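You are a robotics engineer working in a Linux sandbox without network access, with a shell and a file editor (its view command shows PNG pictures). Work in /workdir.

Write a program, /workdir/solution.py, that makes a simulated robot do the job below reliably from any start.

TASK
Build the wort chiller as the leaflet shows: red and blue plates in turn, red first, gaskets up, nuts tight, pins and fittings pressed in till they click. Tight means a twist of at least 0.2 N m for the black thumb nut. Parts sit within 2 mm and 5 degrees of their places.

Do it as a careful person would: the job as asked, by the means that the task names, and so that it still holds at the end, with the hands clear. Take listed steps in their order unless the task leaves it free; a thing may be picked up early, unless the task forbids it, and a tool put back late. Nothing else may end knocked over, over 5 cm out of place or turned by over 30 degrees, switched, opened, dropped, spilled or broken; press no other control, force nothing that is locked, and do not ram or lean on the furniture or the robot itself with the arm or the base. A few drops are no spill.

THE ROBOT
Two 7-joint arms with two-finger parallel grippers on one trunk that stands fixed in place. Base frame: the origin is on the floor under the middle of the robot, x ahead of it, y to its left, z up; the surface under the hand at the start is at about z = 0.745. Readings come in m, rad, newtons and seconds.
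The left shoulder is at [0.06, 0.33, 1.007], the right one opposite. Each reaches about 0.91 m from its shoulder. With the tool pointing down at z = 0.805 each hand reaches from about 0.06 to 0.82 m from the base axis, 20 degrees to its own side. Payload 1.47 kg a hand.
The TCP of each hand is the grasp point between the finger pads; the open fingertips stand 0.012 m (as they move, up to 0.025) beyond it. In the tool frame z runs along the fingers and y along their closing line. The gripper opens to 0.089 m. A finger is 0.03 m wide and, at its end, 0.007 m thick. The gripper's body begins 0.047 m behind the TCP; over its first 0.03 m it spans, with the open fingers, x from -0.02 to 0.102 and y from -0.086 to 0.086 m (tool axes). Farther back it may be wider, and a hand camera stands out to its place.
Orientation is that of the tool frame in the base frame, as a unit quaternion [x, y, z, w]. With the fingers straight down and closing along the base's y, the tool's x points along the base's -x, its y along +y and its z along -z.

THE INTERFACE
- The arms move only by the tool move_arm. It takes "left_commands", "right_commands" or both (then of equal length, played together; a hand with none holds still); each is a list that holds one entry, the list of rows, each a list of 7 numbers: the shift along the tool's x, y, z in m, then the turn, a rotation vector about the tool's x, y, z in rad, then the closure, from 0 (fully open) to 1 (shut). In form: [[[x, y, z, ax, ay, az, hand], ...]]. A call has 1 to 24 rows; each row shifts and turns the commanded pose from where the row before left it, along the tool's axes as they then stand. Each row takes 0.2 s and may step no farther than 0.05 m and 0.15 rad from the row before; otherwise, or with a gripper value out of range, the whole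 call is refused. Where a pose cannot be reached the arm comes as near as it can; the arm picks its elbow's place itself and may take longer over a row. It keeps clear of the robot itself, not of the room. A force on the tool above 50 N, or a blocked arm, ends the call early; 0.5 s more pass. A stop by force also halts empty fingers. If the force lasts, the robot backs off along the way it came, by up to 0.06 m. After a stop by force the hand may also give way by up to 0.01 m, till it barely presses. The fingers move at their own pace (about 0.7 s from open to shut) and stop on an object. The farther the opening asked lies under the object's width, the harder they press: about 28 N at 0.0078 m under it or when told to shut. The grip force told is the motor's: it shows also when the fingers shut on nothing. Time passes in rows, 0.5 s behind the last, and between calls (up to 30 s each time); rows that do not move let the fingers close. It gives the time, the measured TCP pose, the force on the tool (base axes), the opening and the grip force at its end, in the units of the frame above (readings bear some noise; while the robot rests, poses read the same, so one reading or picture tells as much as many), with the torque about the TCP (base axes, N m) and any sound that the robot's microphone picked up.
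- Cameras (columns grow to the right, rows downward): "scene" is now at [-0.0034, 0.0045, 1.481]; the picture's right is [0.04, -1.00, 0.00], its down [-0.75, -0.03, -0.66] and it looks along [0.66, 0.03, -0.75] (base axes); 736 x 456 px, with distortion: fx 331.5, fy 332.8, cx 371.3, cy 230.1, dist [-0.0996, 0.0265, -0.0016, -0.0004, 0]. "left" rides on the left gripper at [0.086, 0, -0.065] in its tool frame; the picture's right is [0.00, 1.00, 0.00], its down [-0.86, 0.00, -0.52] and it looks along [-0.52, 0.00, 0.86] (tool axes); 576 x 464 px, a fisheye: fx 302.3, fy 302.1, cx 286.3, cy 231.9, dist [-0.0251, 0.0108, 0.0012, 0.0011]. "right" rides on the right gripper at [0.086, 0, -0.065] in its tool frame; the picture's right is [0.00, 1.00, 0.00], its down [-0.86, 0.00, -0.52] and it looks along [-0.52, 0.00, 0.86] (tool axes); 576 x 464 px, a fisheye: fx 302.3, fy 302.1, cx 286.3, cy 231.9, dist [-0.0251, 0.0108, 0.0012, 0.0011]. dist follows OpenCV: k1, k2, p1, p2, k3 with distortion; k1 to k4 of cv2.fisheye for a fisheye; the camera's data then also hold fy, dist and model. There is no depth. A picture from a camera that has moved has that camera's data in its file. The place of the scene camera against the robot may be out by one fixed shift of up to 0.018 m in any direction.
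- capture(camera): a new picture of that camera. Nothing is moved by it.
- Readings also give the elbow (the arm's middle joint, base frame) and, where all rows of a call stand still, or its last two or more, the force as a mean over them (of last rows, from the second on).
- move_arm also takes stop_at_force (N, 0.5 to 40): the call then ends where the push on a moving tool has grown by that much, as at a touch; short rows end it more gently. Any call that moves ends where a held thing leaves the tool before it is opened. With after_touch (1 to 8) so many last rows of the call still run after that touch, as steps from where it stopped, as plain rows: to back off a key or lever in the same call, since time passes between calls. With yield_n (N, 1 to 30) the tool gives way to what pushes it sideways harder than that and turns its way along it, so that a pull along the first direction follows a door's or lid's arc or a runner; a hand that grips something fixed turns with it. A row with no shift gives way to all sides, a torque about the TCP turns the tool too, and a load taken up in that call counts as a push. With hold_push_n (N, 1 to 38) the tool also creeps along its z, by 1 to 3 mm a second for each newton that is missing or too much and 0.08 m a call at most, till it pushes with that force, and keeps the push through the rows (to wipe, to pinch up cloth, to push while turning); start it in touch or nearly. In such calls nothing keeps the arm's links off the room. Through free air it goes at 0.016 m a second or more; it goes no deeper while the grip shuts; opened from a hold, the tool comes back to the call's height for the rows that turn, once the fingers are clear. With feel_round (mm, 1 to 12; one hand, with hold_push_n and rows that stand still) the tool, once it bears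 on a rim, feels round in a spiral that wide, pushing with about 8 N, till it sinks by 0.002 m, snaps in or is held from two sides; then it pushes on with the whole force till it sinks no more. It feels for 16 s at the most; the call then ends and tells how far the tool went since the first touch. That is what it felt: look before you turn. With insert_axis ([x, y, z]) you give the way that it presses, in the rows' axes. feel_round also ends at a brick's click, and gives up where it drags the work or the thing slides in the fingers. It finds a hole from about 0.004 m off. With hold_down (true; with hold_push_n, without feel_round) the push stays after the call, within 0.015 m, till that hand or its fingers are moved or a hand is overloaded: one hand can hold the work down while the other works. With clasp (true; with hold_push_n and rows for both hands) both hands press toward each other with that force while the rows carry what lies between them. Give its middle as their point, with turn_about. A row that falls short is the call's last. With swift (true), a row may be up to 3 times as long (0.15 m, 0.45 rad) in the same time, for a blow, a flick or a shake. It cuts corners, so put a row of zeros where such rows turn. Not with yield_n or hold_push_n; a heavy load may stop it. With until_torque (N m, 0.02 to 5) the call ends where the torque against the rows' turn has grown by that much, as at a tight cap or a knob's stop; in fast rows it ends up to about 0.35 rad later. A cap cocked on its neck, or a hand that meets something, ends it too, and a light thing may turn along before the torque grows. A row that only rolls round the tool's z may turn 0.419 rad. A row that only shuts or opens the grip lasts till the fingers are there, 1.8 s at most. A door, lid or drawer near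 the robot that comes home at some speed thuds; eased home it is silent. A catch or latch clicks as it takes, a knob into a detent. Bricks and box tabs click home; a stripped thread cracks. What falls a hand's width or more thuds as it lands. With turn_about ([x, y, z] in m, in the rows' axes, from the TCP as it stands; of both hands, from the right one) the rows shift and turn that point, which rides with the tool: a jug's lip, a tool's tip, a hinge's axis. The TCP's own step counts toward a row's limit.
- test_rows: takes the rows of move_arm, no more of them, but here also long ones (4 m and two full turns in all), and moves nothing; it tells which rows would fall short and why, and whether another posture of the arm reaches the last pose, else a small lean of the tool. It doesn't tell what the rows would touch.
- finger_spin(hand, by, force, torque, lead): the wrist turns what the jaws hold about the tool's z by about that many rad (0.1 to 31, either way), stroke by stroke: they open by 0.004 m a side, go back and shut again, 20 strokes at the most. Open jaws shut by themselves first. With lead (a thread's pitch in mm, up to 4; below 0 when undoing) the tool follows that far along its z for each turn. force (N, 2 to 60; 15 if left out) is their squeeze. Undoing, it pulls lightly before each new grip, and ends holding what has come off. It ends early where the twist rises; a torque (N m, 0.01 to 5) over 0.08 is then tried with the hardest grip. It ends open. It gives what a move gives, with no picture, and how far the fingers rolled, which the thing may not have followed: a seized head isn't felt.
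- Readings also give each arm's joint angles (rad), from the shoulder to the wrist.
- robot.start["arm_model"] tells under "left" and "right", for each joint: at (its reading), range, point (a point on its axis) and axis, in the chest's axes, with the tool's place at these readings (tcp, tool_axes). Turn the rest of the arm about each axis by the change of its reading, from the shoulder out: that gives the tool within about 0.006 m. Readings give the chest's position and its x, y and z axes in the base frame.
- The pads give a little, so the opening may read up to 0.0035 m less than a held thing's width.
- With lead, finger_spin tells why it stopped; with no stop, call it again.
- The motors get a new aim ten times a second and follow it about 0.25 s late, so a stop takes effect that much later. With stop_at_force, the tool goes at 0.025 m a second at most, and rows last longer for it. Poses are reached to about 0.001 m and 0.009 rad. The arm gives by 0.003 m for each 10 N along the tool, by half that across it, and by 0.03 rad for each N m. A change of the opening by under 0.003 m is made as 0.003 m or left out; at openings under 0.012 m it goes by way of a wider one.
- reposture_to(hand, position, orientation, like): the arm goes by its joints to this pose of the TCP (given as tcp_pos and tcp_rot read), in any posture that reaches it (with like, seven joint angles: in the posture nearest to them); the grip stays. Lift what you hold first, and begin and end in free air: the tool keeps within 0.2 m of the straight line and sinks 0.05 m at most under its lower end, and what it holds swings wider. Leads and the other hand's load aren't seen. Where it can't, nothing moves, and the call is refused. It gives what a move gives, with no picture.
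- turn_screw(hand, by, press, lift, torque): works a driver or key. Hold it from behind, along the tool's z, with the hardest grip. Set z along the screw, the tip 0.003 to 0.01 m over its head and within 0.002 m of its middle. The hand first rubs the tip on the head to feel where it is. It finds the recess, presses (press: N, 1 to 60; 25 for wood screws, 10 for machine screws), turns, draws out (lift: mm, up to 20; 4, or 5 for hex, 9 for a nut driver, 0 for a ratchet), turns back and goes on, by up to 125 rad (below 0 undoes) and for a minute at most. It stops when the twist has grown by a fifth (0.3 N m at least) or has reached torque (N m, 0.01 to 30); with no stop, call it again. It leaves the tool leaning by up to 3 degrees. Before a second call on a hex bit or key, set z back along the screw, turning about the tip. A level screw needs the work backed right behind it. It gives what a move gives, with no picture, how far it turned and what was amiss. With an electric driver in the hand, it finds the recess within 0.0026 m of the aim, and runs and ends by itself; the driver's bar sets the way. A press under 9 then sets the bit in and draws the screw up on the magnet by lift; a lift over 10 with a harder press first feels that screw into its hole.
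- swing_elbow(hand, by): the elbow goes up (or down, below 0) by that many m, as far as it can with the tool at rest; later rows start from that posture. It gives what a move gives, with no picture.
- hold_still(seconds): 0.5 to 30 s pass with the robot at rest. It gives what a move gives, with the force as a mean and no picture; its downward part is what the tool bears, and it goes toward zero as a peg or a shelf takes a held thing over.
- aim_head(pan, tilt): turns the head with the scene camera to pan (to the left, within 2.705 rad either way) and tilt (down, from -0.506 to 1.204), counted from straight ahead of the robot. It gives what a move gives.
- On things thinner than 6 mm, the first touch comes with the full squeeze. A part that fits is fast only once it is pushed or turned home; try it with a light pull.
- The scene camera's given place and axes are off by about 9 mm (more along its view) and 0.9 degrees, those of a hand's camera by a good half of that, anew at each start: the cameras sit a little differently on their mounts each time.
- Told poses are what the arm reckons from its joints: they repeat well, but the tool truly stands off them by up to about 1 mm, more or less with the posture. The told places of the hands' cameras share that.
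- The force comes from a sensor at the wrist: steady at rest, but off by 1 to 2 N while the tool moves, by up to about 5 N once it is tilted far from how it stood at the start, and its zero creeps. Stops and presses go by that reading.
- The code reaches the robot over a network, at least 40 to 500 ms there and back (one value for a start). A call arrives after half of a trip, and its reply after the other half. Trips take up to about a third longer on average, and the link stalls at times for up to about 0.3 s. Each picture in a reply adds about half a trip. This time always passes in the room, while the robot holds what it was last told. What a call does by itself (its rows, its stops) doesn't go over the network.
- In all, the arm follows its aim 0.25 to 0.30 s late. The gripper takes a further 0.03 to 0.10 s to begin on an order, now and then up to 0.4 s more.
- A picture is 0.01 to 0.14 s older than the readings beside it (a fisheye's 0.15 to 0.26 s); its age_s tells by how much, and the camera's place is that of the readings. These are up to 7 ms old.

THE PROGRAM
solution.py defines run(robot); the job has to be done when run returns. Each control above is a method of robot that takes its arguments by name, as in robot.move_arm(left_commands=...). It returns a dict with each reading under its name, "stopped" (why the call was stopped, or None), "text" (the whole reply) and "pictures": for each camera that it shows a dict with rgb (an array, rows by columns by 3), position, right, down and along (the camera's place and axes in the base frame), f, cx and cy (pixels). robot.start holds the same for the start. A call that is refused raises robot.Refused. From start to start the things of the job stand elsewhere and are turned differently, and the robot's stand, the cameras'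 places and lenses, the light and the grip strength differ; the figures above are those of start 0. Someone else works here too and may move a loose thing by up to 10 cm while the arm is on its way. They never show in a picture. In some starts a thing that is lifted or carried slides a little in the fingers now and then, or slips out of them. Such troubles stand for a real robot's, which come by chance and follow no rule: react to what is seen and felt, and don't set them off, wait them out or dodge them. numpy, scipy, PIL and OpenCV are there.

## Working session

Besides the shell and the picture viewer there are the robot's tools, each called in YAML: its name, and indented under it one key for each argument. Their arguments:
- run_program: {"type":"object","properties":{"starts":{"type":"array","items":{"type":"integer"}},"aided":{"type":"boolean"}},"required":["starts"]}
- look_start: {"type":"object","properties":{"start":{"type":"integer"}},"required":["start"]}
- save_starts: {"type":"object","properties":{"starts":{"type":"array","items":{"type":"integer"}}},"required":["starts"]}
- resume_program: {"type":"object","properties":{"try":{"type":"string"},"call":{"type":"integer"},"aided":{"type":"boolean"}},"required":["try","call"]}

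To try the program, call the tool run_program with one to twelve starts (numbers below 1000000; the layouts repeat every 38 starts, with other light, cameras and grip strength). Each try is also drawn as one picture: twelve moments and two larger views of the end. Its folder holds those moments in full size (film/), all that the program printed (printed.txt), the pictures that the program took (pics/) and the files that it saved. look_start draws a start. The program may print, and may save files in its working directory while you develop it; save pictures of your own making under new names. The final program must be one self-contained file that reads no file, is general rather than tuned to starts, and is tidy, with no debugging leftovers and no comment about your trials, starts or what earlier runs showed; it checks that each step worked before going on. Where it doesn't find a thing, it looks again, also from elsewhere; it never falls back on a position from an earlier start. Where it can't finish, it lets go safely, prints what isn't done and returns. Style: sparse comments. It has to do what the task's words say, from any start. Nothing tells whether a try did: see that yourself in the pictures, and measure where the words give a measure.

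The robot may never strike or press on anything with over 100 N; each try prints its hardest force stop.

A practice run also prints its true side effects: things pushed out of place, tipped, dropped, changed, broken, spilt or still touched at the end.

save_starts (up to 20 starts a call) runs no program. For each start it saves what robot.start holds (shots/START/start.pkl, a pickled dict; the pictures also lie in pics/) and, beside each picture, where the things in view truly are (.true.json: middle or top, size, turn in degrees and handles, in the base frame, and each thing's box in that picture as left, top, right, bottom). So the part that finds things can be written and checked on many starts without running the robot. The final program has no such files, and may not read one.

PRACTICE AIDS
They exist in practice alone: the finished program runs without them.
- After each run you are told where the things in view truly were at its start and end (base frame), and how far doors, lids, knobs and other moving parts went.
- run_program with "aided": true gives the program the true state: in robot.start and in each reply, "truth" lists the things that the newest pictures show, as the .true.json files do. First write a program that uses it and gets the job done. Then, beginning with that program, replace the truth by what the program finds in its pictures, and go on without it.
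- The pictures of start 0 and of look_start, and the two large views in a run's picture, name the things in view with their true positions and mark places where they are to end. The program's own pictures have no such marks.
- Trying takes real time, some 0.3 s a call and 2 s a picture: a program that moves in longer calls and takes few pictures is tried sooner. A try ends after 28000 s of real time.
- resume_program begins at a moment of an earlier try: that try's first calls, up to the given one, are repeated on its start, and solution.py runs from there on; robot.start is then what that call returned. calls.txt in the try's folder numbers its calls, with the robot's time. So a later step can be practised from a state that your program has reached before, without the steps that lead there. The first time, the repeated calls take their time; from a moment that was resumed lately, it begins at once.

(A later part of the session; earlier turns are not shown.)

```bash
cd /workdir/dev && cat p1_geom.py p2_model.py p3_vision.py
```

```text
"""Builds the wort chiller: guide pins, eight plates, cover, four nuts, four fittings, thermometer."""
from contextlib import suppress
from copy import copy
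from functools import cache, partial
from itertools import product

import cv2
import numpy as np
from scipy.ndimage import gaussian_filter, map_coordinates
from scipy.spatial.transform import Rotation

MM = 0.001
PI = np.pi
UP = np.array([0., 0., 1.])


def wrap(a, period=2 * PI):
    return (a + period / 2) % period - period / 2


def norm(v):
    return np.linalg.norm(v, axis=-1)


def unit(v):
    return v / (norm(v)[..., None] + 1e-12)


def exp_rot(v):
    return cv2.Rodrigues(np.asarray(v, float))[0]


def log_rot(R):
    return Rotation.from_matrix(R).as_rotvec()


class Pose:
    def __init__(self, p=(0, 0, 0), R=None):
        self.p = np.array(p, float)
        self.R = np.eye(3) if R is None else np.array(R, float)

    def __matmul__(self, other):
        R = self.R @ other.R
        return Pose(self(other.p), 1.5 * R - 0.5 * R @ R.T @ R)  # keeps the axes square

    def __call__(self, points):
        return np.asarray(points, float) @ self.R.T + self.p

    def inv(self):
        return Pose(-self.R.T @ self.p, self.R.T)

    def shifted(self, d):
        return Pose(self.p + d, self.R)

    def raised(self, dz):
        return self.shifted(UP * dz)

    @property
    def yaw(self):
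        return np.arctan2(self.R[1, 0] - self.R[0, 1], self.R[0, 0] + self.R[1, 1])

    @property
    def tilt(self):
        return np.arccos(np.clip(self.R[2, 2], -1, 1))


def flat(x, y, z, yaw=0.):
    return Pose((x, y, z), exp_rot(UP * yaw))


def upright(pose):
    return flat(*pose.p, pose.yaw)


def heading(tool):
    return np.arctan2(tool.R[0, 1], -tool.R[1, 1])


def pointing(azimuth, lean=0.):
    """Tool axes: fingers down, the camera toward azimuth, the fingertips leaning the same way."""
    return exp_rot(UP * azimuth) @ exp_rot([0, -lean, 0]) @ np.diag([1., -1., -1.])


# ---------------------------------------------------------------- the parts, as boxes and cylinders

NONE, STEEL, CHROME, HOLE, WOOD, WHITE, BLACK, BRASS, RED, BLUE, HAND = range(11)

PIN_X, STUD_X, STUD_Y, PORT_X, PORT_Y = 65 * MM, 83 * MM, 34 * MM, 42 * MM, 13.5 * MM
BASE_H, STUD_TOP, PLATE_H, RACK_H, COVER_H, BOSS_TOP = 24 * MM, 89 * MM, 4.5 * MM, 15 * MM, 8 * MM, 34 * MM
PIN_L, NUT_H, FITTING_H, HOLDER_H, HOLDER_PITCH = 56 * MM, 16 * MM, 21 * MM, 24 * MM, 55 * MM
FULL_GAP, TABLE_Z = 0.0889, 0.745
CORNERS = [(1, 1), (-1, -1), (1, -1), (-1, 1)]
STACK_TOP = BASE_H + 8 * PLATE_H
# where the small, round parts go, in the frame of the base
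SEATS = {'pin': [flat(k * PIN_X, 0, 12 * MM) for k in (1, -1)],
         'nut': [flat(i * STUD_X, j * STUD_Y, STUD_TOP - NUT_H) for i, j in CORNERS],
         'red fitting': [flat(i * PORT_X, j * PORT_Y, STACK_TOP + COVER_H) for i, j in CORNERS if i == j],
         'blue fitting': [flat(i * PORT_X, j * PORT_Y, STACK_TOP + COVER_H) for i, j in CORNERS if i != j],
         'thermometer': [flat(0, 0, STACK_TOP + BOSS_TOP + 2 * MM)]}
ROUND = tuple(SEATS)


class Solid:
    """An upright box or cylinder, given in mm; traced solids lend their edges to the fits."""

    def __init__(self, material, x, y, z0, z1, half_x, half_y=None, traced=True):
        self.material, self.traced, self.round = material, traced, half_y is None
        self.centre = np.array([x, y, (z0 + z1) / 2]) * MM
        self.half = np.array([half_x, half_x if self.round else half_y, (z1 - z0) / 2]) * MM

    def hit(self, origin, rays):
        o = origin - self.centre
        rays = np.where(np.abs(rays) < 1e-9, 1e-9, rays)
        a, b = (-self.half - o) / rays, (self.half - o) / rays
        near, far = np.minimum(a, b).max(1), np.maximum(a, b).min(1)
        if self.round:
            aa, bb = (rays[:, :2] ** 2).sum(1), rays[:, :2] @ o[:2]
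            disc = bb ** 2 - aa * (o[:2] @ o[:2] - self.half[0] ** 2)
            root = np.sqrt(np.maximum(disc, 0))
            near = np.where(disc > 0, np.maximum(near, (-bb - root) / aa), np.inf)
            far = np.minimum(far, (-bb + root) / aa)
        return np.where((near < far) & (near > 0), near, np.inf)

    def edges(self, eye, step):
        points, tangents = [], []

        def line(middle, axis):
            n = int(2 * self.half[axis] / step)
            s = (np.arange(n) - (n - 1) / 2) * step
            points.append(middle + np.outer(s, np.eye(3)[axis]))
            tangents.append(np.tile(np.eye(3)[axis], (n, 1)))

        r, h = self.half[0], self.half[2]
        if self.round:
            a = np.linspace(0, 2 * PI, 4 * max(6, int(PI * r / step / 2)), endpoint=False)
            for z in (h, -h) if h > 0.3 * MM else (h,):
                points.append(np.c_[r * np.cos(a), r * np.sin(a), np.full(len(a), z)])
                tangents.append(np.c_[-np.sin(a), np.cos(a), 0 * a])
            e = eye - self.centre
            if norm(e[:2]) > r:
                for a in np.arctan2(e[1], e[0]) + np.arccos(r / norm(e[:2])) * np.array([1, -1]):
                    line(r * np.array([np.cos(a), np.sin(a), 0]), 2)
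        else:
            for axis in range(3):
                for signs in CORNERS:
                    line(self.half * np.insert(signs, axis, 0), axis)
        return np.vstack(points) + self.centre, np.vstack(tangents)

    def distance(self, points):
        d = np.abs(points - self.centre) - self.half
        if self.round:
            d = np.c_[norm((points - self.centre)[:, :2]) - self.half[0], d[:, 2]]
        return norm(np.maximum(d, 0)) + np.minimum(d.max(1), 0)


def hole(x, y, z, radius, traced=True):
    return Solid(HOLE, x, y, z - 0.05, z + 0.05, radius, traced=traced)


def plate_shape(colour):
    s = 1 if colour == BLUE else -1
    shape = [Solid(STEEL, 0, 0, 0, 3.4, 75, 26, traced=False)]
    for k in (1, -1):
        shape += [Solid(colour, 0, 23.85 * k, 3.4, 4, 74.7, 1.95), Solid(colour, 73.3 * k, 0, 3.4, 4, 1.5, 22.5),
                  Solid(colour, 54.8 * k, 0, 3.4, 4, 1.9, 22.5), Solid(colour, 42 * k, 13.5 * k * s, 3.4, 4, 7.4),
                  hole(42 * k, 13.5 * k * s, 4, 5.5, traced=False)]
    return shape


def base_shape():
    return ([Solid(STEEL, 0, 0, 0, 24, 100, 50), hole(65, 0, 24, 4.25), hole(-65, 0, 24, 4.25)]
            + [Solid(WHITE, 83 * i, 34 * j, 24, 88, 3) for i, j in CORNERS])


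def cover_shape():
    shape = [Solid(STEEL, 0, 0, 0, 8, 100, 50), Solid(STEEL, 0, 0, 8, 34, 11), hole(0, 0, 34, 4),
             hole(65, 0, 8, 5.1), hole(-65, 0, 8, 5.1)]
    for i, j in CORNERS:
        shape += [hole(83 * i, 34 * j, 8, 4.2), Solid(RED if i == j else BLUE, 42 * i, 13.5 * j, 8, 8.3, 11.2),
                  Solid(HAND, 42 * i, 13.5 * j, 8, 20, 5.6, traced=False)]
    return shape


def fitting_shape(colour):
    return [Solid(colour, 0, 0, 0.4, 19.6, 8.5), Solid(CHROME, 0, 0, 19.6, 34.5, 4.2), hole(0, 0, 34.5, 2.3), hole(0, 0, 0.4, 5.2)]


SHAPES = {
    'red plate': plate_shape(RED), 'blue plate': plate_shape(BLUE), 'base': base_shape(), 'cover': cover_shape(),
    'red fitting': fitting_shape(RED), 'blue fitting': fitting_shape(BLUE),
    'pin': [Solid(BRASS, 0, 0, 1.3, 54.7, 3.65), Solid(BRASS, 0, 0, 0.2, 55.8, 2.9)],
    'nut': [Solid(BLACK, 0, 0, 5, 16, 11.8), Solid(BLACK, 0, 0, 0, 5, 8), hole(0, 0, 16, 3.1), hole(0, 0, 0, 3.1)],
    'thermometer': [Solid(STEEL, 0, 0, 0, 10.2, 15.5), Solid(WHITE, 0, 0, 10.2, 10.4, 15), Solid(STEEL, 0, 0, -22, 0, 2)],
    'holder': [Solid(WOOD, 0, 0, 0, 24.3, 74.5, 21.7)],
    'rest': [Solid(WOOD, 0, 0, -15, -11, 55, 43)] + [Solid(WOOD, 30 * k, 0, -15, 0, 3.7, 43) for k in (1, -1)],
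    'table': [Solid(WHITE, 0, 0, -25, 0, 300, 520)],
}


def fingertip(gap):
    """How far the fingertips stand beyond the TCP at this opening."""
    return np.sqrt(0.055 ** 2 - (gap / 2 - 0.009) ** 2) - 0.030


def hand_shape(gap):
    y, z = gap / 2 / MM, fingertip(gap) / MM
    shape = [Solid(HAND, 0, 0, -90, -46, 25, 90, traced=False)]
    for k in (1, -1):
        shape += [Solid(HAND, 0, k * (y + 4), z - 45, z + 1, 16.5, 5, traced=False),
                  Solid(HAND, 0, k * (y + 20), z - 70, z - 30, 20, 20, traced=False)]
    return shape


def finger_shape(gap):
    y, z = gap / 2 / MM, fingertip(gap) / MM
    shape = []
    for k in (1, -1):
        shape += [Solid(BLACK, 0, k * (y + 4.45), z - 36, z - 3, 16, 2.45),
                  Solid(BLACK, 0, k * (y + 4.45), z - 36, z - 1.7, 15, 2.45),
                  Solid(BLACK, 0, k * (y + 0.65), z - 36, z - 2.2, 13.6, 1),
                  Solid(HAND, 0, k * (y + 20), z - 70, z - 30, 22, 21, traced=False),
                  Solid(HAND, 0, k * (y + 10), z - 40, z - 9, 9, 3, traced=False)]
    return shape


def hand_envelope(gap):
    y, z = gap / 2 / MM, fingertip(gap) / MM
    shape = [Solid(HAND, 83, 0, -110, -47, 19, 19), Solid(HAND, 0, 0, -130, -75, 40, 55)]
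    for k in (1, -1):
        shape += [Solid(HAND, 0, k * (y + 3.5), z - 36, z, 16, 3.5), Solid(HAND, 0, k * (y + 10), z - 40, z - 9, 8, 3),
                  Solid(HAND, 0, k * (y + 16), z - 46, z - 32, 18, 10), Solid(HAND, 0, k * (y + 17), z - 58, z - 46, 20, 17),
                  Solid(HAND, 0, k * (y + 21), z - 90, z - 58, 20, 21)]
    return shape


def skin(shape, step):
    """Points on the faces of the solids' boxes."""
    points = []
    for solid in shape:
        g = np.stack(np.meshgrid(*(np.linspace(-1, 1, int(2 * h / step) + 2) for h in solid.half)), -1).reshape(-1, 3)
        points.append(g[np.abs(g).max(1) == 1] * solid.half + solid.centre)
    return np.vstack(points)


@cache
def hand_points(millimetres, step=6 * MM):
    return skin(hand_envelope(millimetres * MM), step)


class Part:
    def __init__(self, kind, pose, shape=None):
        self.kind, self.pose, self.shape = kind, pose, shape or SHAPES[kind]
        self.radius = max(norm(np.abs(s.centre) + s.half) for s in self.shape)
        self.top = max(s.centre[2] + s.half[2] for s in self.shape)
        self.level, self.stray, self.home = pose.p[2], False, False

    @property
    def middle(self):
        return self.pose(self.shape[0].centre)

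    @property
    def tilted(self):
        return bool(self.pose.tilt > 0.05)

    def outline(self):
        return self.pose(np.vstack([s.edges(UP, 3 * MM)[0] for s in self.shape]))

    def distance(self, points):
        local = self.pose.inv()(points)
        return np.min([s.distance(local) for s in self.shape], axis=0)


def cast(eye, rays, parts):
    """Depth and material of what each ray meets first."""
    depth, material = np.full(len(rays), np.inf), np.zeros(len(rays), int)
    for part in parts:
        origin, local = part.pose.inv()(eye), rays @ part.pose.R
        close = np.flatnonzero(origin @ origin - (local @ origin) ** 2 < part.radius ** 2)
        for solid in part.shape if len(close) else ():
            t = solid.hit(origin, local[close])
            first = t < depth[close]
            depth[close[first]], material[close[first]] = t[first], solid.material
    return depth, material


# ---------------------------------------------------------------- pictures and edge fits

TINTS = {RED: (0.8, -1.4, 0.6), BLUE: (-0.9, 0., 0.9), BRASS: (0.25, 0.65, -1.3), WOOD: (0.9, 0., -0.9),
         BLACK: (-0.33, -0.34, -0.33)}
NOMINAL_MOUNT = Pose((0.0863, 0, -0.0648), exp_rot([0, -0.5439, 0]) @ exp_rot(UP * PI / 2))


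def sample(image, uv):
    flat_uv = uv.reshape(-1, 2).astype(np.float32)
    grid = np.pad(flat_uv, ((0, 512 - len(flat_uv) % 512), (0, 0))).reshape(-1, 512, 2)
    values = cv2.remap(image, grid, None, cv2.INTER_LINEAR, borderMode=cv2.BORDER_REPLICATE)
    return values.reshape(-1, *image.shape[2:])[:len(flat_uv)].reshape(*uv.shape[:-1], *image.shape[2:])


def told_pose(data):
    u, _, vt = np.linalg.svd(np.array([data['right'], data['down'], data['along']]).T)
    return Pose(data['position'], u @ vt)


class View:
    """A picture with its camera, which sits at mount on tool (the scene camera: on the base frame)."""

    def __init__(self, data, tool=None, mount=None, gap=None):
        self.data, self.tool, self.mount, self.gap = data, tool or Pose(), mount or told_pose(data), gap
        self.focal = np.array([data['f'], data.get('fy', data['f'])])
        self.middle = np.array([data['cx'], data['cy']])
        self.dist, self.fisheye = np.array(data['dist'], float), data['model'] == 'fisheye'
        rgb = np.asarray(data['rgb'], np.float32)
        self.size = np.array(rgb.shape[1::-1])
        pixels = rgb[::4, ::4].reshape(-1, 3)
        top, low = pixels.max(1), pixels.min(1)
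        pale = pixels[(low > 0.6 * top) & (top < 250) & (top >= min(np.percentile(top, 55), 150))]
        white = np.median(pale, axis=0) if len(pale) > 50 else np.ones(3)
        self.rgb = cv2.GaussianBlur(rgb * (white.mean() / white).astype(np.float32), (0, 0), 0.6)
        self.bright = np.percentile(pixels.mean(1), 85)

    @property
    def pose(self):
        return self.tool @ self.mount

    def pixels(self, q):
        """Pixels of points given in the camera's frame."""
        d = self.dist
        if self.fisheye:
            r = norm(q[..., :2]) + 1e-12
            t = np.arctan2(r, q[..., 2])
            t2 = t * t
            xy = q[..., :2] * (t * (1 + t2 * (d[0] + t2 * (d[1] + t2 * (d[2] + t2 * d[3])))) / r)[..., None]
        else:
            z = np.maximum(q[..., 2], 1e-3)
            a, b = q[..., 0] / z, q[..., 1] / z
            r2 = np.minimum(a * a + b * b, 3)
            k = 1 + r2 * (d[0] + r2 * (d[1] + r2 * d[4]))
            xy = np.stack([a * k + 2 * d[2] * a * b + d[3] * (r2 + 2 * a * a),
                           b * k + d[2] * (r2 + 2 * b * b) + 2 * d[3] * a * b], -1)
        return xy * self.focal + self.middle

    def project(self, points):
        return self.pixels(self.pose.inv()(points))

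    def inside(self, uv, border=6):
        ok = ((uv > border) & (uv < self.size - 1 - border)).all(-1)
        return ok & (norm(uv - self.middle) < 1.03 * self.focal[0] - border) if self.fisheye else ok

    def shows(self, points, others=(), border=15):
        """Which of the points are in the picture and not hidden."""
        rays = np.atleast_2d(points) - self.pose.p
        depth = cast(self.pose.p, unit(rays), self.hand() + list(others))[0]
        return self.inside(self.project(np.atleast_2d(points)), border) & (depth > norm(rays))

    def hand(self):
        return [Part('hand', self.tool, hand_shape(self.gap))] if self.gap is not None else []

    def overhead(self, points, masked=()):
        """Colours at a grid of points, and which of them the picture shows past the hand and the masked parts."""
        free = np.ones(self.rgb.shape[:2], np.float32)
        for part in self.hand() + list(masked):
            for solid in part.shape:
                outline = self.project(part.pose(solid.edges(part.pose.inv()(self.pose.p), 8 * MM)[0]))
                cv2.fillConvexPoly(free, cv2.convexHull(outline.astype(np.int32)), 0)
        uv = self.project(points)
        shown = self.inside(uv) * sample(cv2.erode(free, np.ones((5, 5))), uv)
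        return sample(self.rgb, uv), cv2.erode(shown, np.ones((3, 3)))


class Trace:
    """Points on a part's outline that a view should show, each with the contrast to expect."""

    def __init__(self, view, part, others, spacing=3.5):
        self.view, self.part = view, part
        eye = view.pose.p
        step = max(spacing * norm(part.pose.p - eye) / view.focal[0], 0.8 * MM)
        pieces = [s.edges(part.pose.inv()(eye), step) for s in part.shape if s.traced]
        local, tangent = (np.vstack(x) for x in zip(*pieces))
        own = np.concatenate([[s.material] * len(x[0]) for s, x in zip([s for s in part.shape if s.traced], pieces)])
        points, tangent = part.pose(local), tangent @ part.pose.R.T
        across = np.cross(tangent, unit(points - eye))
        keep = view.inside(view.project(points)) & (norm(across) > 0.25)
        local, own, points, tangent, across = local[keep], own[keep], points[keep], tangent[keep], unit(across[keep])
        scene = [part] + [o for o in others if o is not part] + (view.hand() if part.kind != 'fingers' else [])
        (da, ma), (db, mb) = (cast(eye, unit(points + s * across - eye), scene) for s in (0.1 * MM, -0.1 * MM))
        reach = norm(points - eye)
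        keep = (np.minimum(da, db) > reach - 4 * MM) & (ma != HAND) & (mb != HAND) & ((ma == own) | (mb == own))
        with np.errstate(invalid='ignore'):
            keep &= (ma != mb) | ((own == STEEL) & (np.abs(da - db) > 4 * MM))
        self.local, points, own, ma, mb = local[keep], points[keep], own[keep], ma[keep], mb[keep]
        uv = view.project(points)
        along = unit(view.project(points + 1e-4 * tangent[keep]) - uv)
        self.normal = along[:, ::-1] * [1, -1]
        self.normal *= np.sign(((view.project(points + 1e-4 * across[keep]) - uv) * self.normal).sum(1))[:, None]
        self.normal *= np.where(ma == own, 1, -1)[:, None]
        self.tint = np.array([TINTS.get(m, (0, 0, 0)) for m in own], float).reshape(-1, 3)
        other = np.where(ma == own, mb, ma)
        self.tint[(own == HOLE) & (other == BLACK)] = TINTS[BLACK]
        for colour in (RED, BLUE):
            self.tint[np.isin(own, (STEEL, CHROME)) & (other == colour)] = -np.array(TINTS[colour])
        self.material = own

    def __len__(self):
        return len(self.local)

    def contrast(self, inner, outer):
        """How well colours on the two sides of the points agree with the edge expected there."""
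        d = inner - outer
        tinted = (d * self.tint).sum(-1)
        return np.where(self.tint.any(1), tinted, 0.58 * norm(d)) / (0.5 * (inner + outer).mean(-1) + 20)

    def measure(self, reach):
        """Finds the edge within reach (px) of each point; gives its pixel and a weight."""
        uv = self.view.project(self.part.pose(self.local))
        s = np.arange(-reach - 1.5, reach + 1.6, 0.5)
        grid = uv + s[:, None, None] * self.normal
        along = self.normal[:, ::-1] * [1, -1]
        colour = sum(sample(self.view.rgb, grid + k * along) for k in (-1, 0, 1)) / 3
        score = self.contrast(colour[4:], colour[:-4])
        slope = score * (0.5 * (colour[4:] + colour[:-4]).mean(-1) + 20)
        s = s[2:-2]
        peak = (slope[1:-1] >= slope[2:]) & (slope[1:-1] > slope[:-2])
        rank = np.where(peak, np.sqrt(np.maximum(score[1:-1], 0)), 0) * np.exp(-(s[1:-1, None] / reach) ** 2)
        i, n = rank.argmax(0) + 1, np.arange(len(self))
        a, b, c = slope[i - 1, n], slope[i, n], slope[i + 1, n]
        offset = s[i] + 0.25 * np.clip((a - c) / np.minimum(a - 2 * b + c, -1e-6), -1, 1)
        self.found = uv + offset[:, None] * self.normal
        self.weight = np.where(rank.max(0) > 0, np.clip((score[i, n] - 0.025) / 0.1, 0, 1), 0)

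    def residual(self):
        """Distances to the found edges (px), and how they change as the points move in the base frame."""
        camera = self.view.pose
        q = camera.inv()(self.part.pose(self.local))
        r = ((self.view.pixels(q + 1e-6 * np.eye(4, 3, -1)[:, None]) - self.found) * self.normal).sum(-1)
        return r[0], (r[1:] - r[0]).T / 1e-6 @ camera.R.T

    def agreement(self):
        self.measure(2.5)
        return (self.weight > 0.25) & (np.abs(self.residual()[0]) < 1.2)


class Freedom:
    """Six unknowns with a prior (mm, degrees) that move the named poses about a frame."""

    def __init__(self, frame, sigma, targets):
        self.frame, self.x = frame, np.zeros(6)
        self.sigma = np.maximum(np.r_[np.array(sigma[:3]) * MM, np.radians(sigma[3:])], 1e-7)
        self.targets = [(thing, name, getattr(thing, name)) for thing, name in targets]

    def apply(self):
        change = self.frame @ Pose(self.x[:3], exp_rot(self.x[3:])) @ self.frame.inv()
        for thing, name, first in self.targets:
            setattr(thing, name, change @ first)

    def jacobian(self, trace, gradient):
        for thing, name, _ in self.targets:
            if thing is trace.part or thing is trace.view and (name == 'mount' or trace.part.kind != 'fingers'):
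                frame = trace.view.tool @ self.frame if name == 'mount' else self.frame
                g = gradient @ frame.R * (1 if name == 'pose' else -1)
                return np.c_[g, np.cross(frame.inv()(trace.part.pose(trace.local)) - self.x[:3], g)]
        return None


def refine(pairs, others, freedoms, reaches=(4, 2.5, 2.5)):
    """Moves the freedoms till the outlines of the (view, part) pairs lie on the pictures' edges."""
    sigma = np.concatenate([f.sigma for f in freedoms])
    traces = []
    for reach in reaches:
        traces = [t for t in (Trace(view, part, others) for view, part in pairs) if len(t) > 5]
        for t in traces:
            t.measure(reach)
        for _ in range(3):
            x = np.concatenate([f.x for f in freedoms])
            H, g = np.diag(sigma ** -2), x / sigma ** 2
            for t in traces:
                r, gradient = t.residual()
                blocks = [(k, f.jacobian(t, gradient)) for k, f in enumerate(freedoms)]
                index = np.concatenate([6 * k + np.arange(6) for k, J in blocks if J is not None])
                J = np.hstack([J for _, J in blocks if J is not None])
                w = 0.5 * t.weight / (1 + (r / (0.25 * reach)) ** 2)
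                H[np.ix_(index, index)] += J.T @ (J * w[:, None])
                g[index] += J.T @ (w * r)
            for f, d in zip(freedoms, np.linalg.solve(H, g).reshape(-1, 6)):
                f.x = f.x - d
                f.apply()
    return traces


def quality(traces):
    """The share of outline points that lie on an edge."""
    good = np.concatenate([t.agreement() for t in traces] + [[]])
    return good.mean() if len(good) > 12 else 0.


def fit(views, parts, others, sigma, reaches=(7, 4, 2.5), frame=None):
    """Moves the parts as one body onto the pictures; gives the share of their outline that agrees."""
    freedom = Freedom(frame or parts[0].pose, sigma, [(p, 'pose') for p in parts])
    return quality(refine([(v, p) for v in views for p in parts], others, [freedom], reaches))


def mount_by_fingers(views):
    """A first guess of where a hand camera sits on its tool."""
    fingers = [(v, Part('fingers', v.tool, finger_shape(v.gap))) for v in views]
    best = (-1, NOMINAL_MOUNT)
    for shift in sorted(product((0, 7, -7), repeat=3), key=np.linalg.norm):
        first = NOMINAL_MOUNT.shifted(np.array(shift) * MM)
        for view in views:
            view.mount = first
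        freedom = Freedom(first, [5, 5, 5, .2, .2, .2], [(v, 'mount') for v in views])
        best = max(best, (quality(refine(fingers, [], [freedom], (20, 10, 5, 3))), views[0].mount), key=lambda b: b[0])
        if best[0] > 0.7:
            break
    for view in views:
        view.mount = best[1]


def mount_by_plates(views, plates):
    """Where the camera sits, from the fingers and from plates seen from several sides."""
    fingers = [(v, Part('fingers', v.tool, finger_shape(v.gap))) for v in views]
    freedoms = [Freedom(views[0].mount, [5, 5, 5, .5, .5, .5], [(v, 'mount') for v in views])]
    freedoms += [Freedom(p.pose, [15, 15, 1, .1, .1, 5], [(p, 'pose')]) for p in plates]
    freedoms += [Freedom(v.tool, [.3, .3, .3, .08, .08, .08], [(v, 'tool')]) for v in views]
    for reach in (8, 5, 3, 2.5):
        for view, part in fingers:
            part.pose = view.tool
        traces = refine(fingers + list(product(views, plates)), plates, freedoms, [reach])
    return quality([t for t in traces if t.part in plates])
```

```bash
cd /workdir/dev && cat p3b_search.py p3c_hunt.py p4_motion.py
```

```text
# ---------------------------------------------------------------- searching for things

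OUTLINE = -1
# kind: height of its foot over the table, height of the face looked at (mm), turns to try (degrees), cues
LOOKS = {
    'table': (0, 0, np.arange(0, 180, 2.5), [OUTLINE, WHITE]),
    'base': (0, 24, range(0, 180, 4), [OUTLINE, HOLE]), 'cover': (0, 8, range(0, 180, 4), [OUTLINE, RED, BLUE]),
    'red plate': (15, 4, range(0, 180, 4), [RED]), 'blue plate': (15, 4, range(0, 180, 4), [BLUE]),
    'holder': (0, 24, range(0, 180, 4), [WOOD]), 'nut': (0, 13, [0], [BLACK]),
    'red fitting': (0, 13, [0], [RED]), 'blue fitting': (0, 13, [0], [BLUE]),
}


def edge_field(image, scale):
    """Edge strength along the doubled angle of the gradient, so that light and dark sides count alike."""
    gx, gy = (cv2.Sobel(image, cv2.CV_32F, *d) / scale for d in ((1, 0), (0, 1)))
    size = np.hypot(gx, gy) + 1e-6
    return np.dstack([gx * gx - gy * gy, 2 * gx * gy]) * (np.minimum(size, 1) / size ** 2)[..., None]


def cue_map(colours, cue, bright):
    r, g, b = np.moveaxis(colours / (colours.mean(-1, keepdims=True) + 25), -1, 0)
    grey = colours.mean(-1)
    if cue == OUTLINE:
        return edge_field(grey, 0.8 * (cv2.blur(grey, (3, 3)) + 20))
    if cue == HOLE:
        value = (1 - grey / (cv2.blur(grey, (11, 11)) + 5) - 0.1) / 0.3
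    elif cue == STEEL:
        value = (cv2.morphologyEx(grey, cv2.MORPH_GRADIENT, np.ones((3, 3))) / (grey + 20) - 0.1) / 0.15 - 4 * np.abs(r - b)
    elif cue == WHITE:
        value = (colours.max(-1) / bright - 0.55) / 0.3
    elif cue == BLACK:
        light = colours.max(-1)
        value = (0.8 - light / (cv2.morphologyEx(light, cv2.MORPH_CLOSE, np.ones((19, 19))) + 1)) / 0.25 - 4 * np.abs(r - b)
    else:
        value = {RED: r - g - 1.3 * np.maximum(g - b, 0) - 0.06, BLUE: np.minimum(b - g, 0.6 * (b - r)) - 0.14,
                 WOOD: np.minimum(g - b, 2 * (g - b) - 0.7 * (r - g)) - 0.1, BRASS: g - b - np.abs(r - g) - 0.1}[cue] / 0.15
    return np.clip(value, 0, 1)[..., None]


def grid(half, cell):
    x, y = np.meshgrid(*(np.arange(-int(h / cell), int(h / cell) + 1) * cell for h in half))
    return np.stack([x, y, 0 * x], -1)


@cache
def templates(kind, cell):
    """What the cues of a thing look like from above, at each of its turns."""
    _, _, turns, cues = LOOKS[kind]
    part = Part(kind, Pose())
    points = grid([part.radius + 0.008 if len(turns) > 1 else 0.02] * 2, cell / 2)
    eye = UP * 100
    top = cast(eye, unit(points.reshape(-1, 3) - eye), [part])[1].reshape(points.shape[:2])
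    middle, size = len(top) // 2, len(top) // 4
    result = []
    for yaw in np.radians(turns):
        c, s = 2 * np.cos(yaw), 2 * np.sin(yaw)
        turn = np.array([[c, s, middle - size * (c + s)], [-s, c, middle - size * (c - s)]])
        draw = lambda mask: cv2.warpAffine(cv2.GaussianBlur(mask.astype(np.float32), (0, 0), 1), turn,
                                           (2 * size + 1,) * 2, flags=cv2.WARP_INVERSE_MAP | cv2.INTER_LINEAR)
        layers = []
        for cue in cues:
            if cue == OUTLINE:
                layer = edge_field(draw(top != NONE), 4)
                layers.append(layer / norm(layer).sum())
            else:
                own, near = draw(top == cue), draw(cv2.dilate(np.uint8(top == cue), np.ones((13, 13))))
                layers.append((own / own.sum() - (near - own) / (near - own).sum())[..., None])
        result.append((yaw, np.dstack(layers) / len(cues)))
    return result


def nearest(views, part, count=3):
    centre = part.pose((0, 0, 0.01))
    return sorted((v for v in views if v.shows(centre)[0]), key=lambda v: norm(v.pose.p - centre))[:count]


def candidates(views, kind, region, half, count, cell=2 * MM, level=None):
    """The best matches of a thing in a region of the table, each as (score, part)."""
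    foot, face, _, cues = LOOKS[kind]
    level = level or TABLE_Z + foot * MM
    points = Pose((*region.p[:2], level + face * MM), region.R)(grid(half, cell))
    total, weight = 0, 1e-3
    for view in views:
        colours, shown = view.overhead(points)
        trust = (shown * np.minimum(0.3 / norm(points - view.pose.p), 2) ** 3)[..., None]
        total = total + trust * np.dstack([cue_map(colours, cue, view.bright) for cue in cues])
        weight = weight + trust
    layers = np.float32(total / weight)
    options = templates(kind, cell)
    scores = np.array([sum(cv2.filter2D(layers[..., k], -1, t[..., k], borderType=cv2.BORDER_CONSTANT)
                           for k in range(t.shape[2])) for _, t in options])
    best, found = scores.max(0), []
    for _ in range(count):
        i = np.unravel_index(best.argmax(), best.shape)
        yaw = region.yaw + options[scores[:, i[0], i[1]].argmax()][0]
        found.append((best[i], Part(kind, flat(*points[i][:2], level, yaw))))
        best[norm(points - points[i]) < min(0.05, 1.2 * found[-1][1].radius)] = -1
    return found
# ---------------------------------------------------------------- searching for a part that may lie any way

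# the tilts (degrees) at which the small parts come to rest
BODIES = {'nut': (0, 48, 90, 180), 'fitting': (0, 90), 'thermometer': (0, 30, 58, 90, 180)}
CELL = 2.5 * MM


def family(kind):
    return kind.split()[-1]


def telltales(kind):
    """The cues that give a part away, each with points of the part that bear it."""
    shape = SHAPES[kind]
    if family(kind) in BODIES:
        return {shape[0].material: shape[0].centre[None]}
    marks = {}
    for solid in [s for s in shape if s.material in (RED, BLUE, BRASS)]:
        along = np.diag(solid.half)[solid.half.argmax()] * (0.6 if solid.round else 1)
        marks.setdefault(solid.material, []).extend(np.linspace(-along, along, int(norm(along) / 0.008) + 3) + solid.centre)
    return {cue: np.array(points) for cue, points in marks.items()}


def evidence(views, cue, points, known, bare):
    """How strongly the pictures show a cue at a block of points, where the known things don't account for it."""
    masked = [Part(p.kind, p.pose, shape) for p in known if (shape := [s for s in p.shape if cue in (s.material, STEEL)])]
    total, count, rows = 0, 0, points.reshape(-1, *points.shape[2:])
    for view in views:
        colours, shown = view.overhead(rows, masked)
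        if cue == STEEL:  # steel only stands out against the bare table
            rays = rows.reshape(-1, 3) - view.pose.p
            shown *= bare(view.pose.p + rays * (TABLE_Z - view.pose.p[2]) / np.minimum(rays[:, 2:], -MM), -0.012).reshape(shown.shape)
        total, count = total + shown * cue_map(colours, cue, view.bright)[..., 0], count + shown
    return (total / np.maximum(count, 2)).reshape(points.shape[:3])


def tilted(rng, count, spread):
    turns = Rotation.from_rotvec(rng.normal(size=(count, 3)) * np.reshape(spread, (-1, 1)) * [1, 1, 0])
    return (turns * Rotation.from_rotvec(np.outer(rng.uniform(-PI, PI, count), UP))).as_matrix()


def hunt(views, kind, around, known, bare, count=4):
    """The poses near a place that fit a part's cues best, by random climbing; each as (score, pose)."""
    marks, rng = telltales(kind), np.random.default_rng(0)
    half = min(0.11 + Part(kind, Pose()).radius, 0.19)
    points = grid((half, half), CELL) + [*around[:2], TABLE_Z] + np.arange(56)[:, None, None, None] * CELL * UP
    on_table = bare(points[0].reshape(-1, 3), 0.002 if kind in ROUND else 0.07).reshape(points.shape[1:3])
    sharp = {cue: evidence(views, cue, points, known, bare) * on_table for cue in marks}
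    blur = 4 if kind == 'thermometer' else 2 if family(kind) in BODIES else 1.5
    soft = {cue: gaussian_filter(v, blur) for cue, v in sharp.items()}

    def score(p, R, volumes):
        values = []
        for cue, local in marks.items():
            index = (local @ R.swapaxes(-1, -2) + p[..., None, :] - points[0, 0, 0]) / CELL
            values.append(map_coordinates(volumes[cue], np.moveaxis(index, -1, 0)[::-1], order=1).mean(-1))
        return np.mean(values, axis=0)

    cue, local = next(iter(marks.items()))
    odds, n = soft[cue].ravel().astype(float) ** 3 + 1e-12, 40000
    R = tilted(rng, n, rng.choice([0, 1, 2] if kind == 'pin' else [0, 0.15, 0.4], n))
    p = points.reshape(-1, 3)[rng.choice(len(odds), n, p=odds / odds.sum())] - (R @ rng.choice(local, n)[..., None])[..., 0]
    best = np.argsort(-score(p, R, soft))[:400 if len(local) > 1 else n // 2:1 if len(local) > 1 else 50]
    p, R = p[best], R[best]
    for step in range(12):
        size = 0.8 ** step * np.linspace(0, 1, 16)[:, None, None]
        ps = p + 6 * MM * size * rng.normal(size=(16, len(p), 3))
        Rs = Rotation.from_rotvec((0.15 * size * rng.normal(size=ps.shape)).reshape(-1, 3)).as_matrix().reshape(16, -1, 3, 3) @ R
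        scores = score(ps, Rs, soft if step < 6 or len(local) == 1 else sharp)
        best = scores.argmax(0), np.arange(len(p))
        p, R, scores = ps[best], Rs[best], scores[best]
    middles, found = p + R @ local.mean(0), []
    for _ in range(count):
        k = scores.argmax()
        if scores[k] > 0.12:
            found.append((scores[k], Pose(p[k], R[k])))
        scores[norm(middles - middles[k]) < 0.015] = 0
    return found


def rested(part, known, limit=1.):
    """The part, moved up or down till it stands on what is beneath it."""
    eye = part.middle + 8 * MM * UP
    drop = part.outline()[:, 2].min() - max(eye[2] - cast(eye, -UP[None], known)[0][0], TABLE_Z)
    part.pose = part.pose.raised(-drop * (abs(drop) < limit))
    return part


def lies(kind, pose, known):
    """The ways in which a part may lie about the rough pose that was found for it."""
    centre = SHAPES[kind][0].centre
    about = lambda R: Part(kind, Pose(pose(centre) - R @ centre, R))
    if kind == 'pin':
        yaw = np.arctan2(pose.R[1, 2], pose.R[0, 2]) + PI * (pose.R[2, 2] < 0)
        turns = [(yaw, tilt) for tilt in (0, PI / 2, min(pose.tilt, PI - pose.tilt))]
    elif family(kind) in BODIES:
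        turns = [(yaw, tilt) for tilt in np.radians(BODIES[family(kind)])
                 for yaw in np.arange(0, 2 * PI, PI / 6 if np.sin(tilt) > 0.1 else 7)]
    else:
        return [about(pose.R @ exp_rot(turn)) for turn in np.vstack([0 * UP, 0.1 * np.eye(3), -0.1 * np.eye(3)])]
    return [rested(about(exp_rot(UP * yaw) @ exp_rot([0, tilt, 0])), known) for yaw, tilt in turns]


def pin_down(views, starts, known):
    """The fit of a part, from several starts, that most of the pictures' edges speak for; as (support, quality, part)."""
    def weigh(part, lift, turn, reaches):
        on_end = part.kind in ROUND and abs(part.pose.R[2, 2]) > 0.999
        sigma = (4, 4, lift) + ((0, 0, 0) if on_end else (turn, turn, 8))
        good = fit(views, [part], known, sigma, reaches, flat(*part.middle))
        return (good - 0.4) * sum(len(Trace(view, part, known)) for view in views) * (1 if part.tilted else 1.1), good, part

    first, last = ((0.5, 1, (8, 4)), (0.5, 1.5)) if starts[0].kind in ROUND else ((4, 5, (12, 8, 4)), (1, 4))
    fits = sorted((weigh(part, *first) for part in starts), key=lambda f: -f[0])
    support, good, part = max((weigh(part, *last, (4, 2.5)) for _, _, part in fits[:4]), key=lambda f: f[0])
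    if not part.tilted:
        part.pose = upright(part.pose)
        part.level = rested(part, known, 2 * MM).pose.p[2]
    part.stray = True
    return support, good, part
# ---------------------------------------------------------------- the arms

STRETCH = 0.644  # shoulder to wrist, with the elbow still a little bent


class Trouble(Exception):
    """A step did not work out."""


class Hopeless(Trouble):
    """Trying again would not help."""


class Lost(Trouble):
    """A part has left the hand, or isn't where it was put."""

    def __init__(self, message, place):
        super().__init__(message)
        self.place = place


def between(a, b, t):
    return Pose(a.p + t * (b.p - a.p), a.R @ exp_rot(t * log_rot(a.R.T @ b.R)))


class Kinematics:
    def __init__(self, model, chest):
        self.at, self.range = np.array(model['at']), np.array(model['range'])
        self.points, self.axes = np.array(model['point']) + chest, unit(np.array(model['axis']))
        u, _, vt = np.linalg.svd(np.array(model['tool_axes']).T)
        self.tool = Pose(np.array(model['tcp']) + chest, u @ vt)

    def forward(self, q):
        """The tool's pose, and a point and the direction of each joint's axis."""
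        R, t, points, axes = np.eye(3), np.zeros(3), np.zeros((7, 3)), np.zeros((7, 3))
        for i in range(7):
            points[i], axes[i] = R @ self.points[i] + t, R @ self.axes[i]
            R = R @ exp_rot(self.axes[i] * (q[i] - self.at[i]))
            t = points[i] - R @ self.points[i]
        return Pose(R @ self.tool.p + t, R @ self.tool.R), points, axes

    def solve(self, goal, q, swing=0.):
        q = np.array(q, float)
        for _ in range(40):
            tool, points, axes = self.forward(q)
            error = np.r_[goal.p - tool.p, 0.3 * log_rot(goal.R @ tool.R.T), 0.1 * (swing - q[2])]
            J = np.vstack([np.cross(axes, tool.p - points).T, 0.3 * axes.T, 0.1 * np.eye(7)[2]])
            step = np.linalg.solve(J.T @ J + 1e-4 * np.eye(7), J.T @ error)
            q += step * min(1, 0.4 / np.abs(step).max())
            if np.abs(step).max() < 1e-3:
                break
        q[6] = wrap(q[6])
        inside = (q > self.range[:, 0] + 0.08).all() and (q < self.range[:, 1] - 0.08).all()
        return q if inside and norm(error[:6]) < 2e-3 and norm(points[5] - points[0]) < STRETCH else None

    def links(self, q):
        """The tool's pose, and points along the arm's middle line and in the bulge of its wrist."""
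        tool, points, axes = self.forward(q)
        chain = np.vstack([points[[3, 5, 6]], tool((0, 0, -0.15))])
        bulge = points[5] + np.outer([0.04, -0.04], axes[5])
        return tool, np.vstack([np.linspace(a, b, 4) for a, b in zip(chain, chain[1:])] + [bulge])


class Arm:
    def __init__(self, robot, side):
        self.robot, self.side, self.sign = robot, side, 1 if side == 'left' else -1
        self.kin = Kinematics(robot.start['arm_model'][side], np.array(robot.start['chest position']))
        self.shoulder = self.kin.points[0]
        self.closure, self.mount, self.clicked = 0., NOMINAL_MOUNT, False
        self.load, self.hold, self.first_hold, self.origin, self.seat = None, None, None, None, None
        self.width, self.last_view, self.mishaps = 0, None, []
        self.read(robot.start)

    def read(self, reply, aim=None):
        get = lambda name: np.array(reply[f'{self.side}_{name}'], float)
        self.pose = Pose(get('tcp_pos'), Rotation.from_quat(get('tcp_rot')).as_matrix())
        self.q, self.force, self.gap = get('joint angles'), get('contact_force'), float(get('finger_gap'))
        text, self.stopped = reply['text'], reply['stopped']
        self.clicked |= 'heard' in text and ('snap' in text or 'click' in text)
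        self.aim = self.pose if aim is None or self.stopped or 'short' in text else aim
        if self.load:
            self.load.pose = self.pose @ self.hold
            if self.closure == 1 and (self.gap < self.width - 3 * MM or 'left the tool' in text):
                lost, self.load = self.load, None
                raise Lost(f'the {lost.kind} slipped out of the hand', lost.middle)

    @property
    def inward(self):
        return unit((self.shoulder - self.pose.p) * [1, 1, 0])

    def bearing(self, point):
        return np.arctan2(*(point - self.shoulder)[1::-1])

    def posture(self, goal):
        if norm(goal((0, 0, -0.247)) - self.shoulder) > STRETCH + 0.08:
            return None
        bearing = self.bearing(goal.p)
        return self.kin.solve(goal, [self.sign * -bearing, 0.4, 0, 1.6, 0, 1.0, self.sign * wrap(heading(goal) - bearing)])

    def send(self, rows, **options):
        rows = [[float(v) for v in row] for row in rows]
        return self.robot.move_arm(**{f'{self.side}_commands': [rows]}, **options)

    def move(self, *goals, gap=None, step=0.04, **options):
        """Goes through the poses on straight lines; the fingers go to the gap on the way."""
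        if gap is not None:
            self.closure = 1 - gap / FULL_GAP
        path = [self.aim]
        for goal in goals:
            last = path[-1]
            n = int(max(norm(goal.p - last.p) / step, norm(log_rot(last.R.T @ goal.R)) / 0.13)) + 1
            path += [between(last, goal, (i + 1) / n) for i in range(n)]
        for i in range(0, len(path) - 1, 24):
            piece = path[i:i + 25]
            steps = [a.inv() @ b for a, b in zip(piece, piece[1:])]
            self.read(self.send([[*s.p, *log_rot(s.R), self.closure] for s in steps], **options), piece[-1])
            if self.stopped:
                break
        return not self.stopped

    def grip(self, gap):
        self.closure = 1 - gap / FULL_GAP
        self.read(self.send([[0, 0, 0, 0, 0, 0, self.closure]]), self.aim)

    def roll(self, by, gap, rise=0., **options):
        """Sets the fingers, then turns the tool about its own axis."""
        self.closure = 1 - gap / FULL_GAP
        n = int(abs(by) / 0.415) + 1
        rows = [[0] * 6] + [[*(rise * self.pose.R[2]), 0, 0, 0]] * bool(rise) + [[0, 0, 0, 0, 0, by / n]] * n + [[0] * 6]
        self.read(self.send([row + [self.closure] for row in rows], **options))

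    def lower(self, depth, force, **options):
        return self.move(self.aim.raised(-depth), stop_at_force=force, **options)

    def press(self, limit, depth):
        """Pushes down step by step till it has clicked and bears; the steps lean against the arm's sideways give."""
        floor = self.pose.p[2] - depth
        self.rest()
        zero = self.force * [1, 1, 0]
        for _ in range(14):
            if self.stopped or self.force[2] > (14 if self.clicked else limit) or self.pose.p[2] < floor:
                break
            sideways = np.clip(0.2 * (self.force * [1, 1, 0] - zero), -1, 1) + self.inward * (self.force[2] > 2)
            goal = self.aim.shifted((sideways - 3.5 * UP) * MM)
            self.move(goal, goal, goal)
        force = self.force[2]
        self.move(between(self.aim, self.pose, 0.9))
        return force

    def settle(self, goal):
        """Goes to the goal, and once more if the tool has come to rest beside it."""
        self.move(goal)
        self.rest()
        error = (goal.p - self.pose.p) * [1, 1, 0]
        if norm(error) > 0.9 * MM:
            self.move(self.aim.shifted(0.6 * error))

    def jump(self, goal, q):
        self.read(self.robot.reposture_to(hand=self.side, position=goal.p.tolist(), like=q.tolist(),
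                                          orientation=Rotation.from_matrix(goal.R).as_quat().tolist()), goal)

    def rest(self, seconds=0.5):
        self.read(self.robot.hold_still(seconds=seconds), self.aim)

    def look(self):
        self.rest()
        self.last_view = self.view(self.robot.capture(camera=self.side))
        return self.last_view

    def preview(self, tool):
        view = copy(self.last_view)
        view.tool, view.mount, view.gap = tool, self.mount, self.gap
        return view

    def view(self, reply):
        data = reply['pictures'][self.side]
        return View(data, Pose(self.pose.p, told_pose(data).R @ NOMINAL_MOUNT.R.T), self.mount, self.gap)
```

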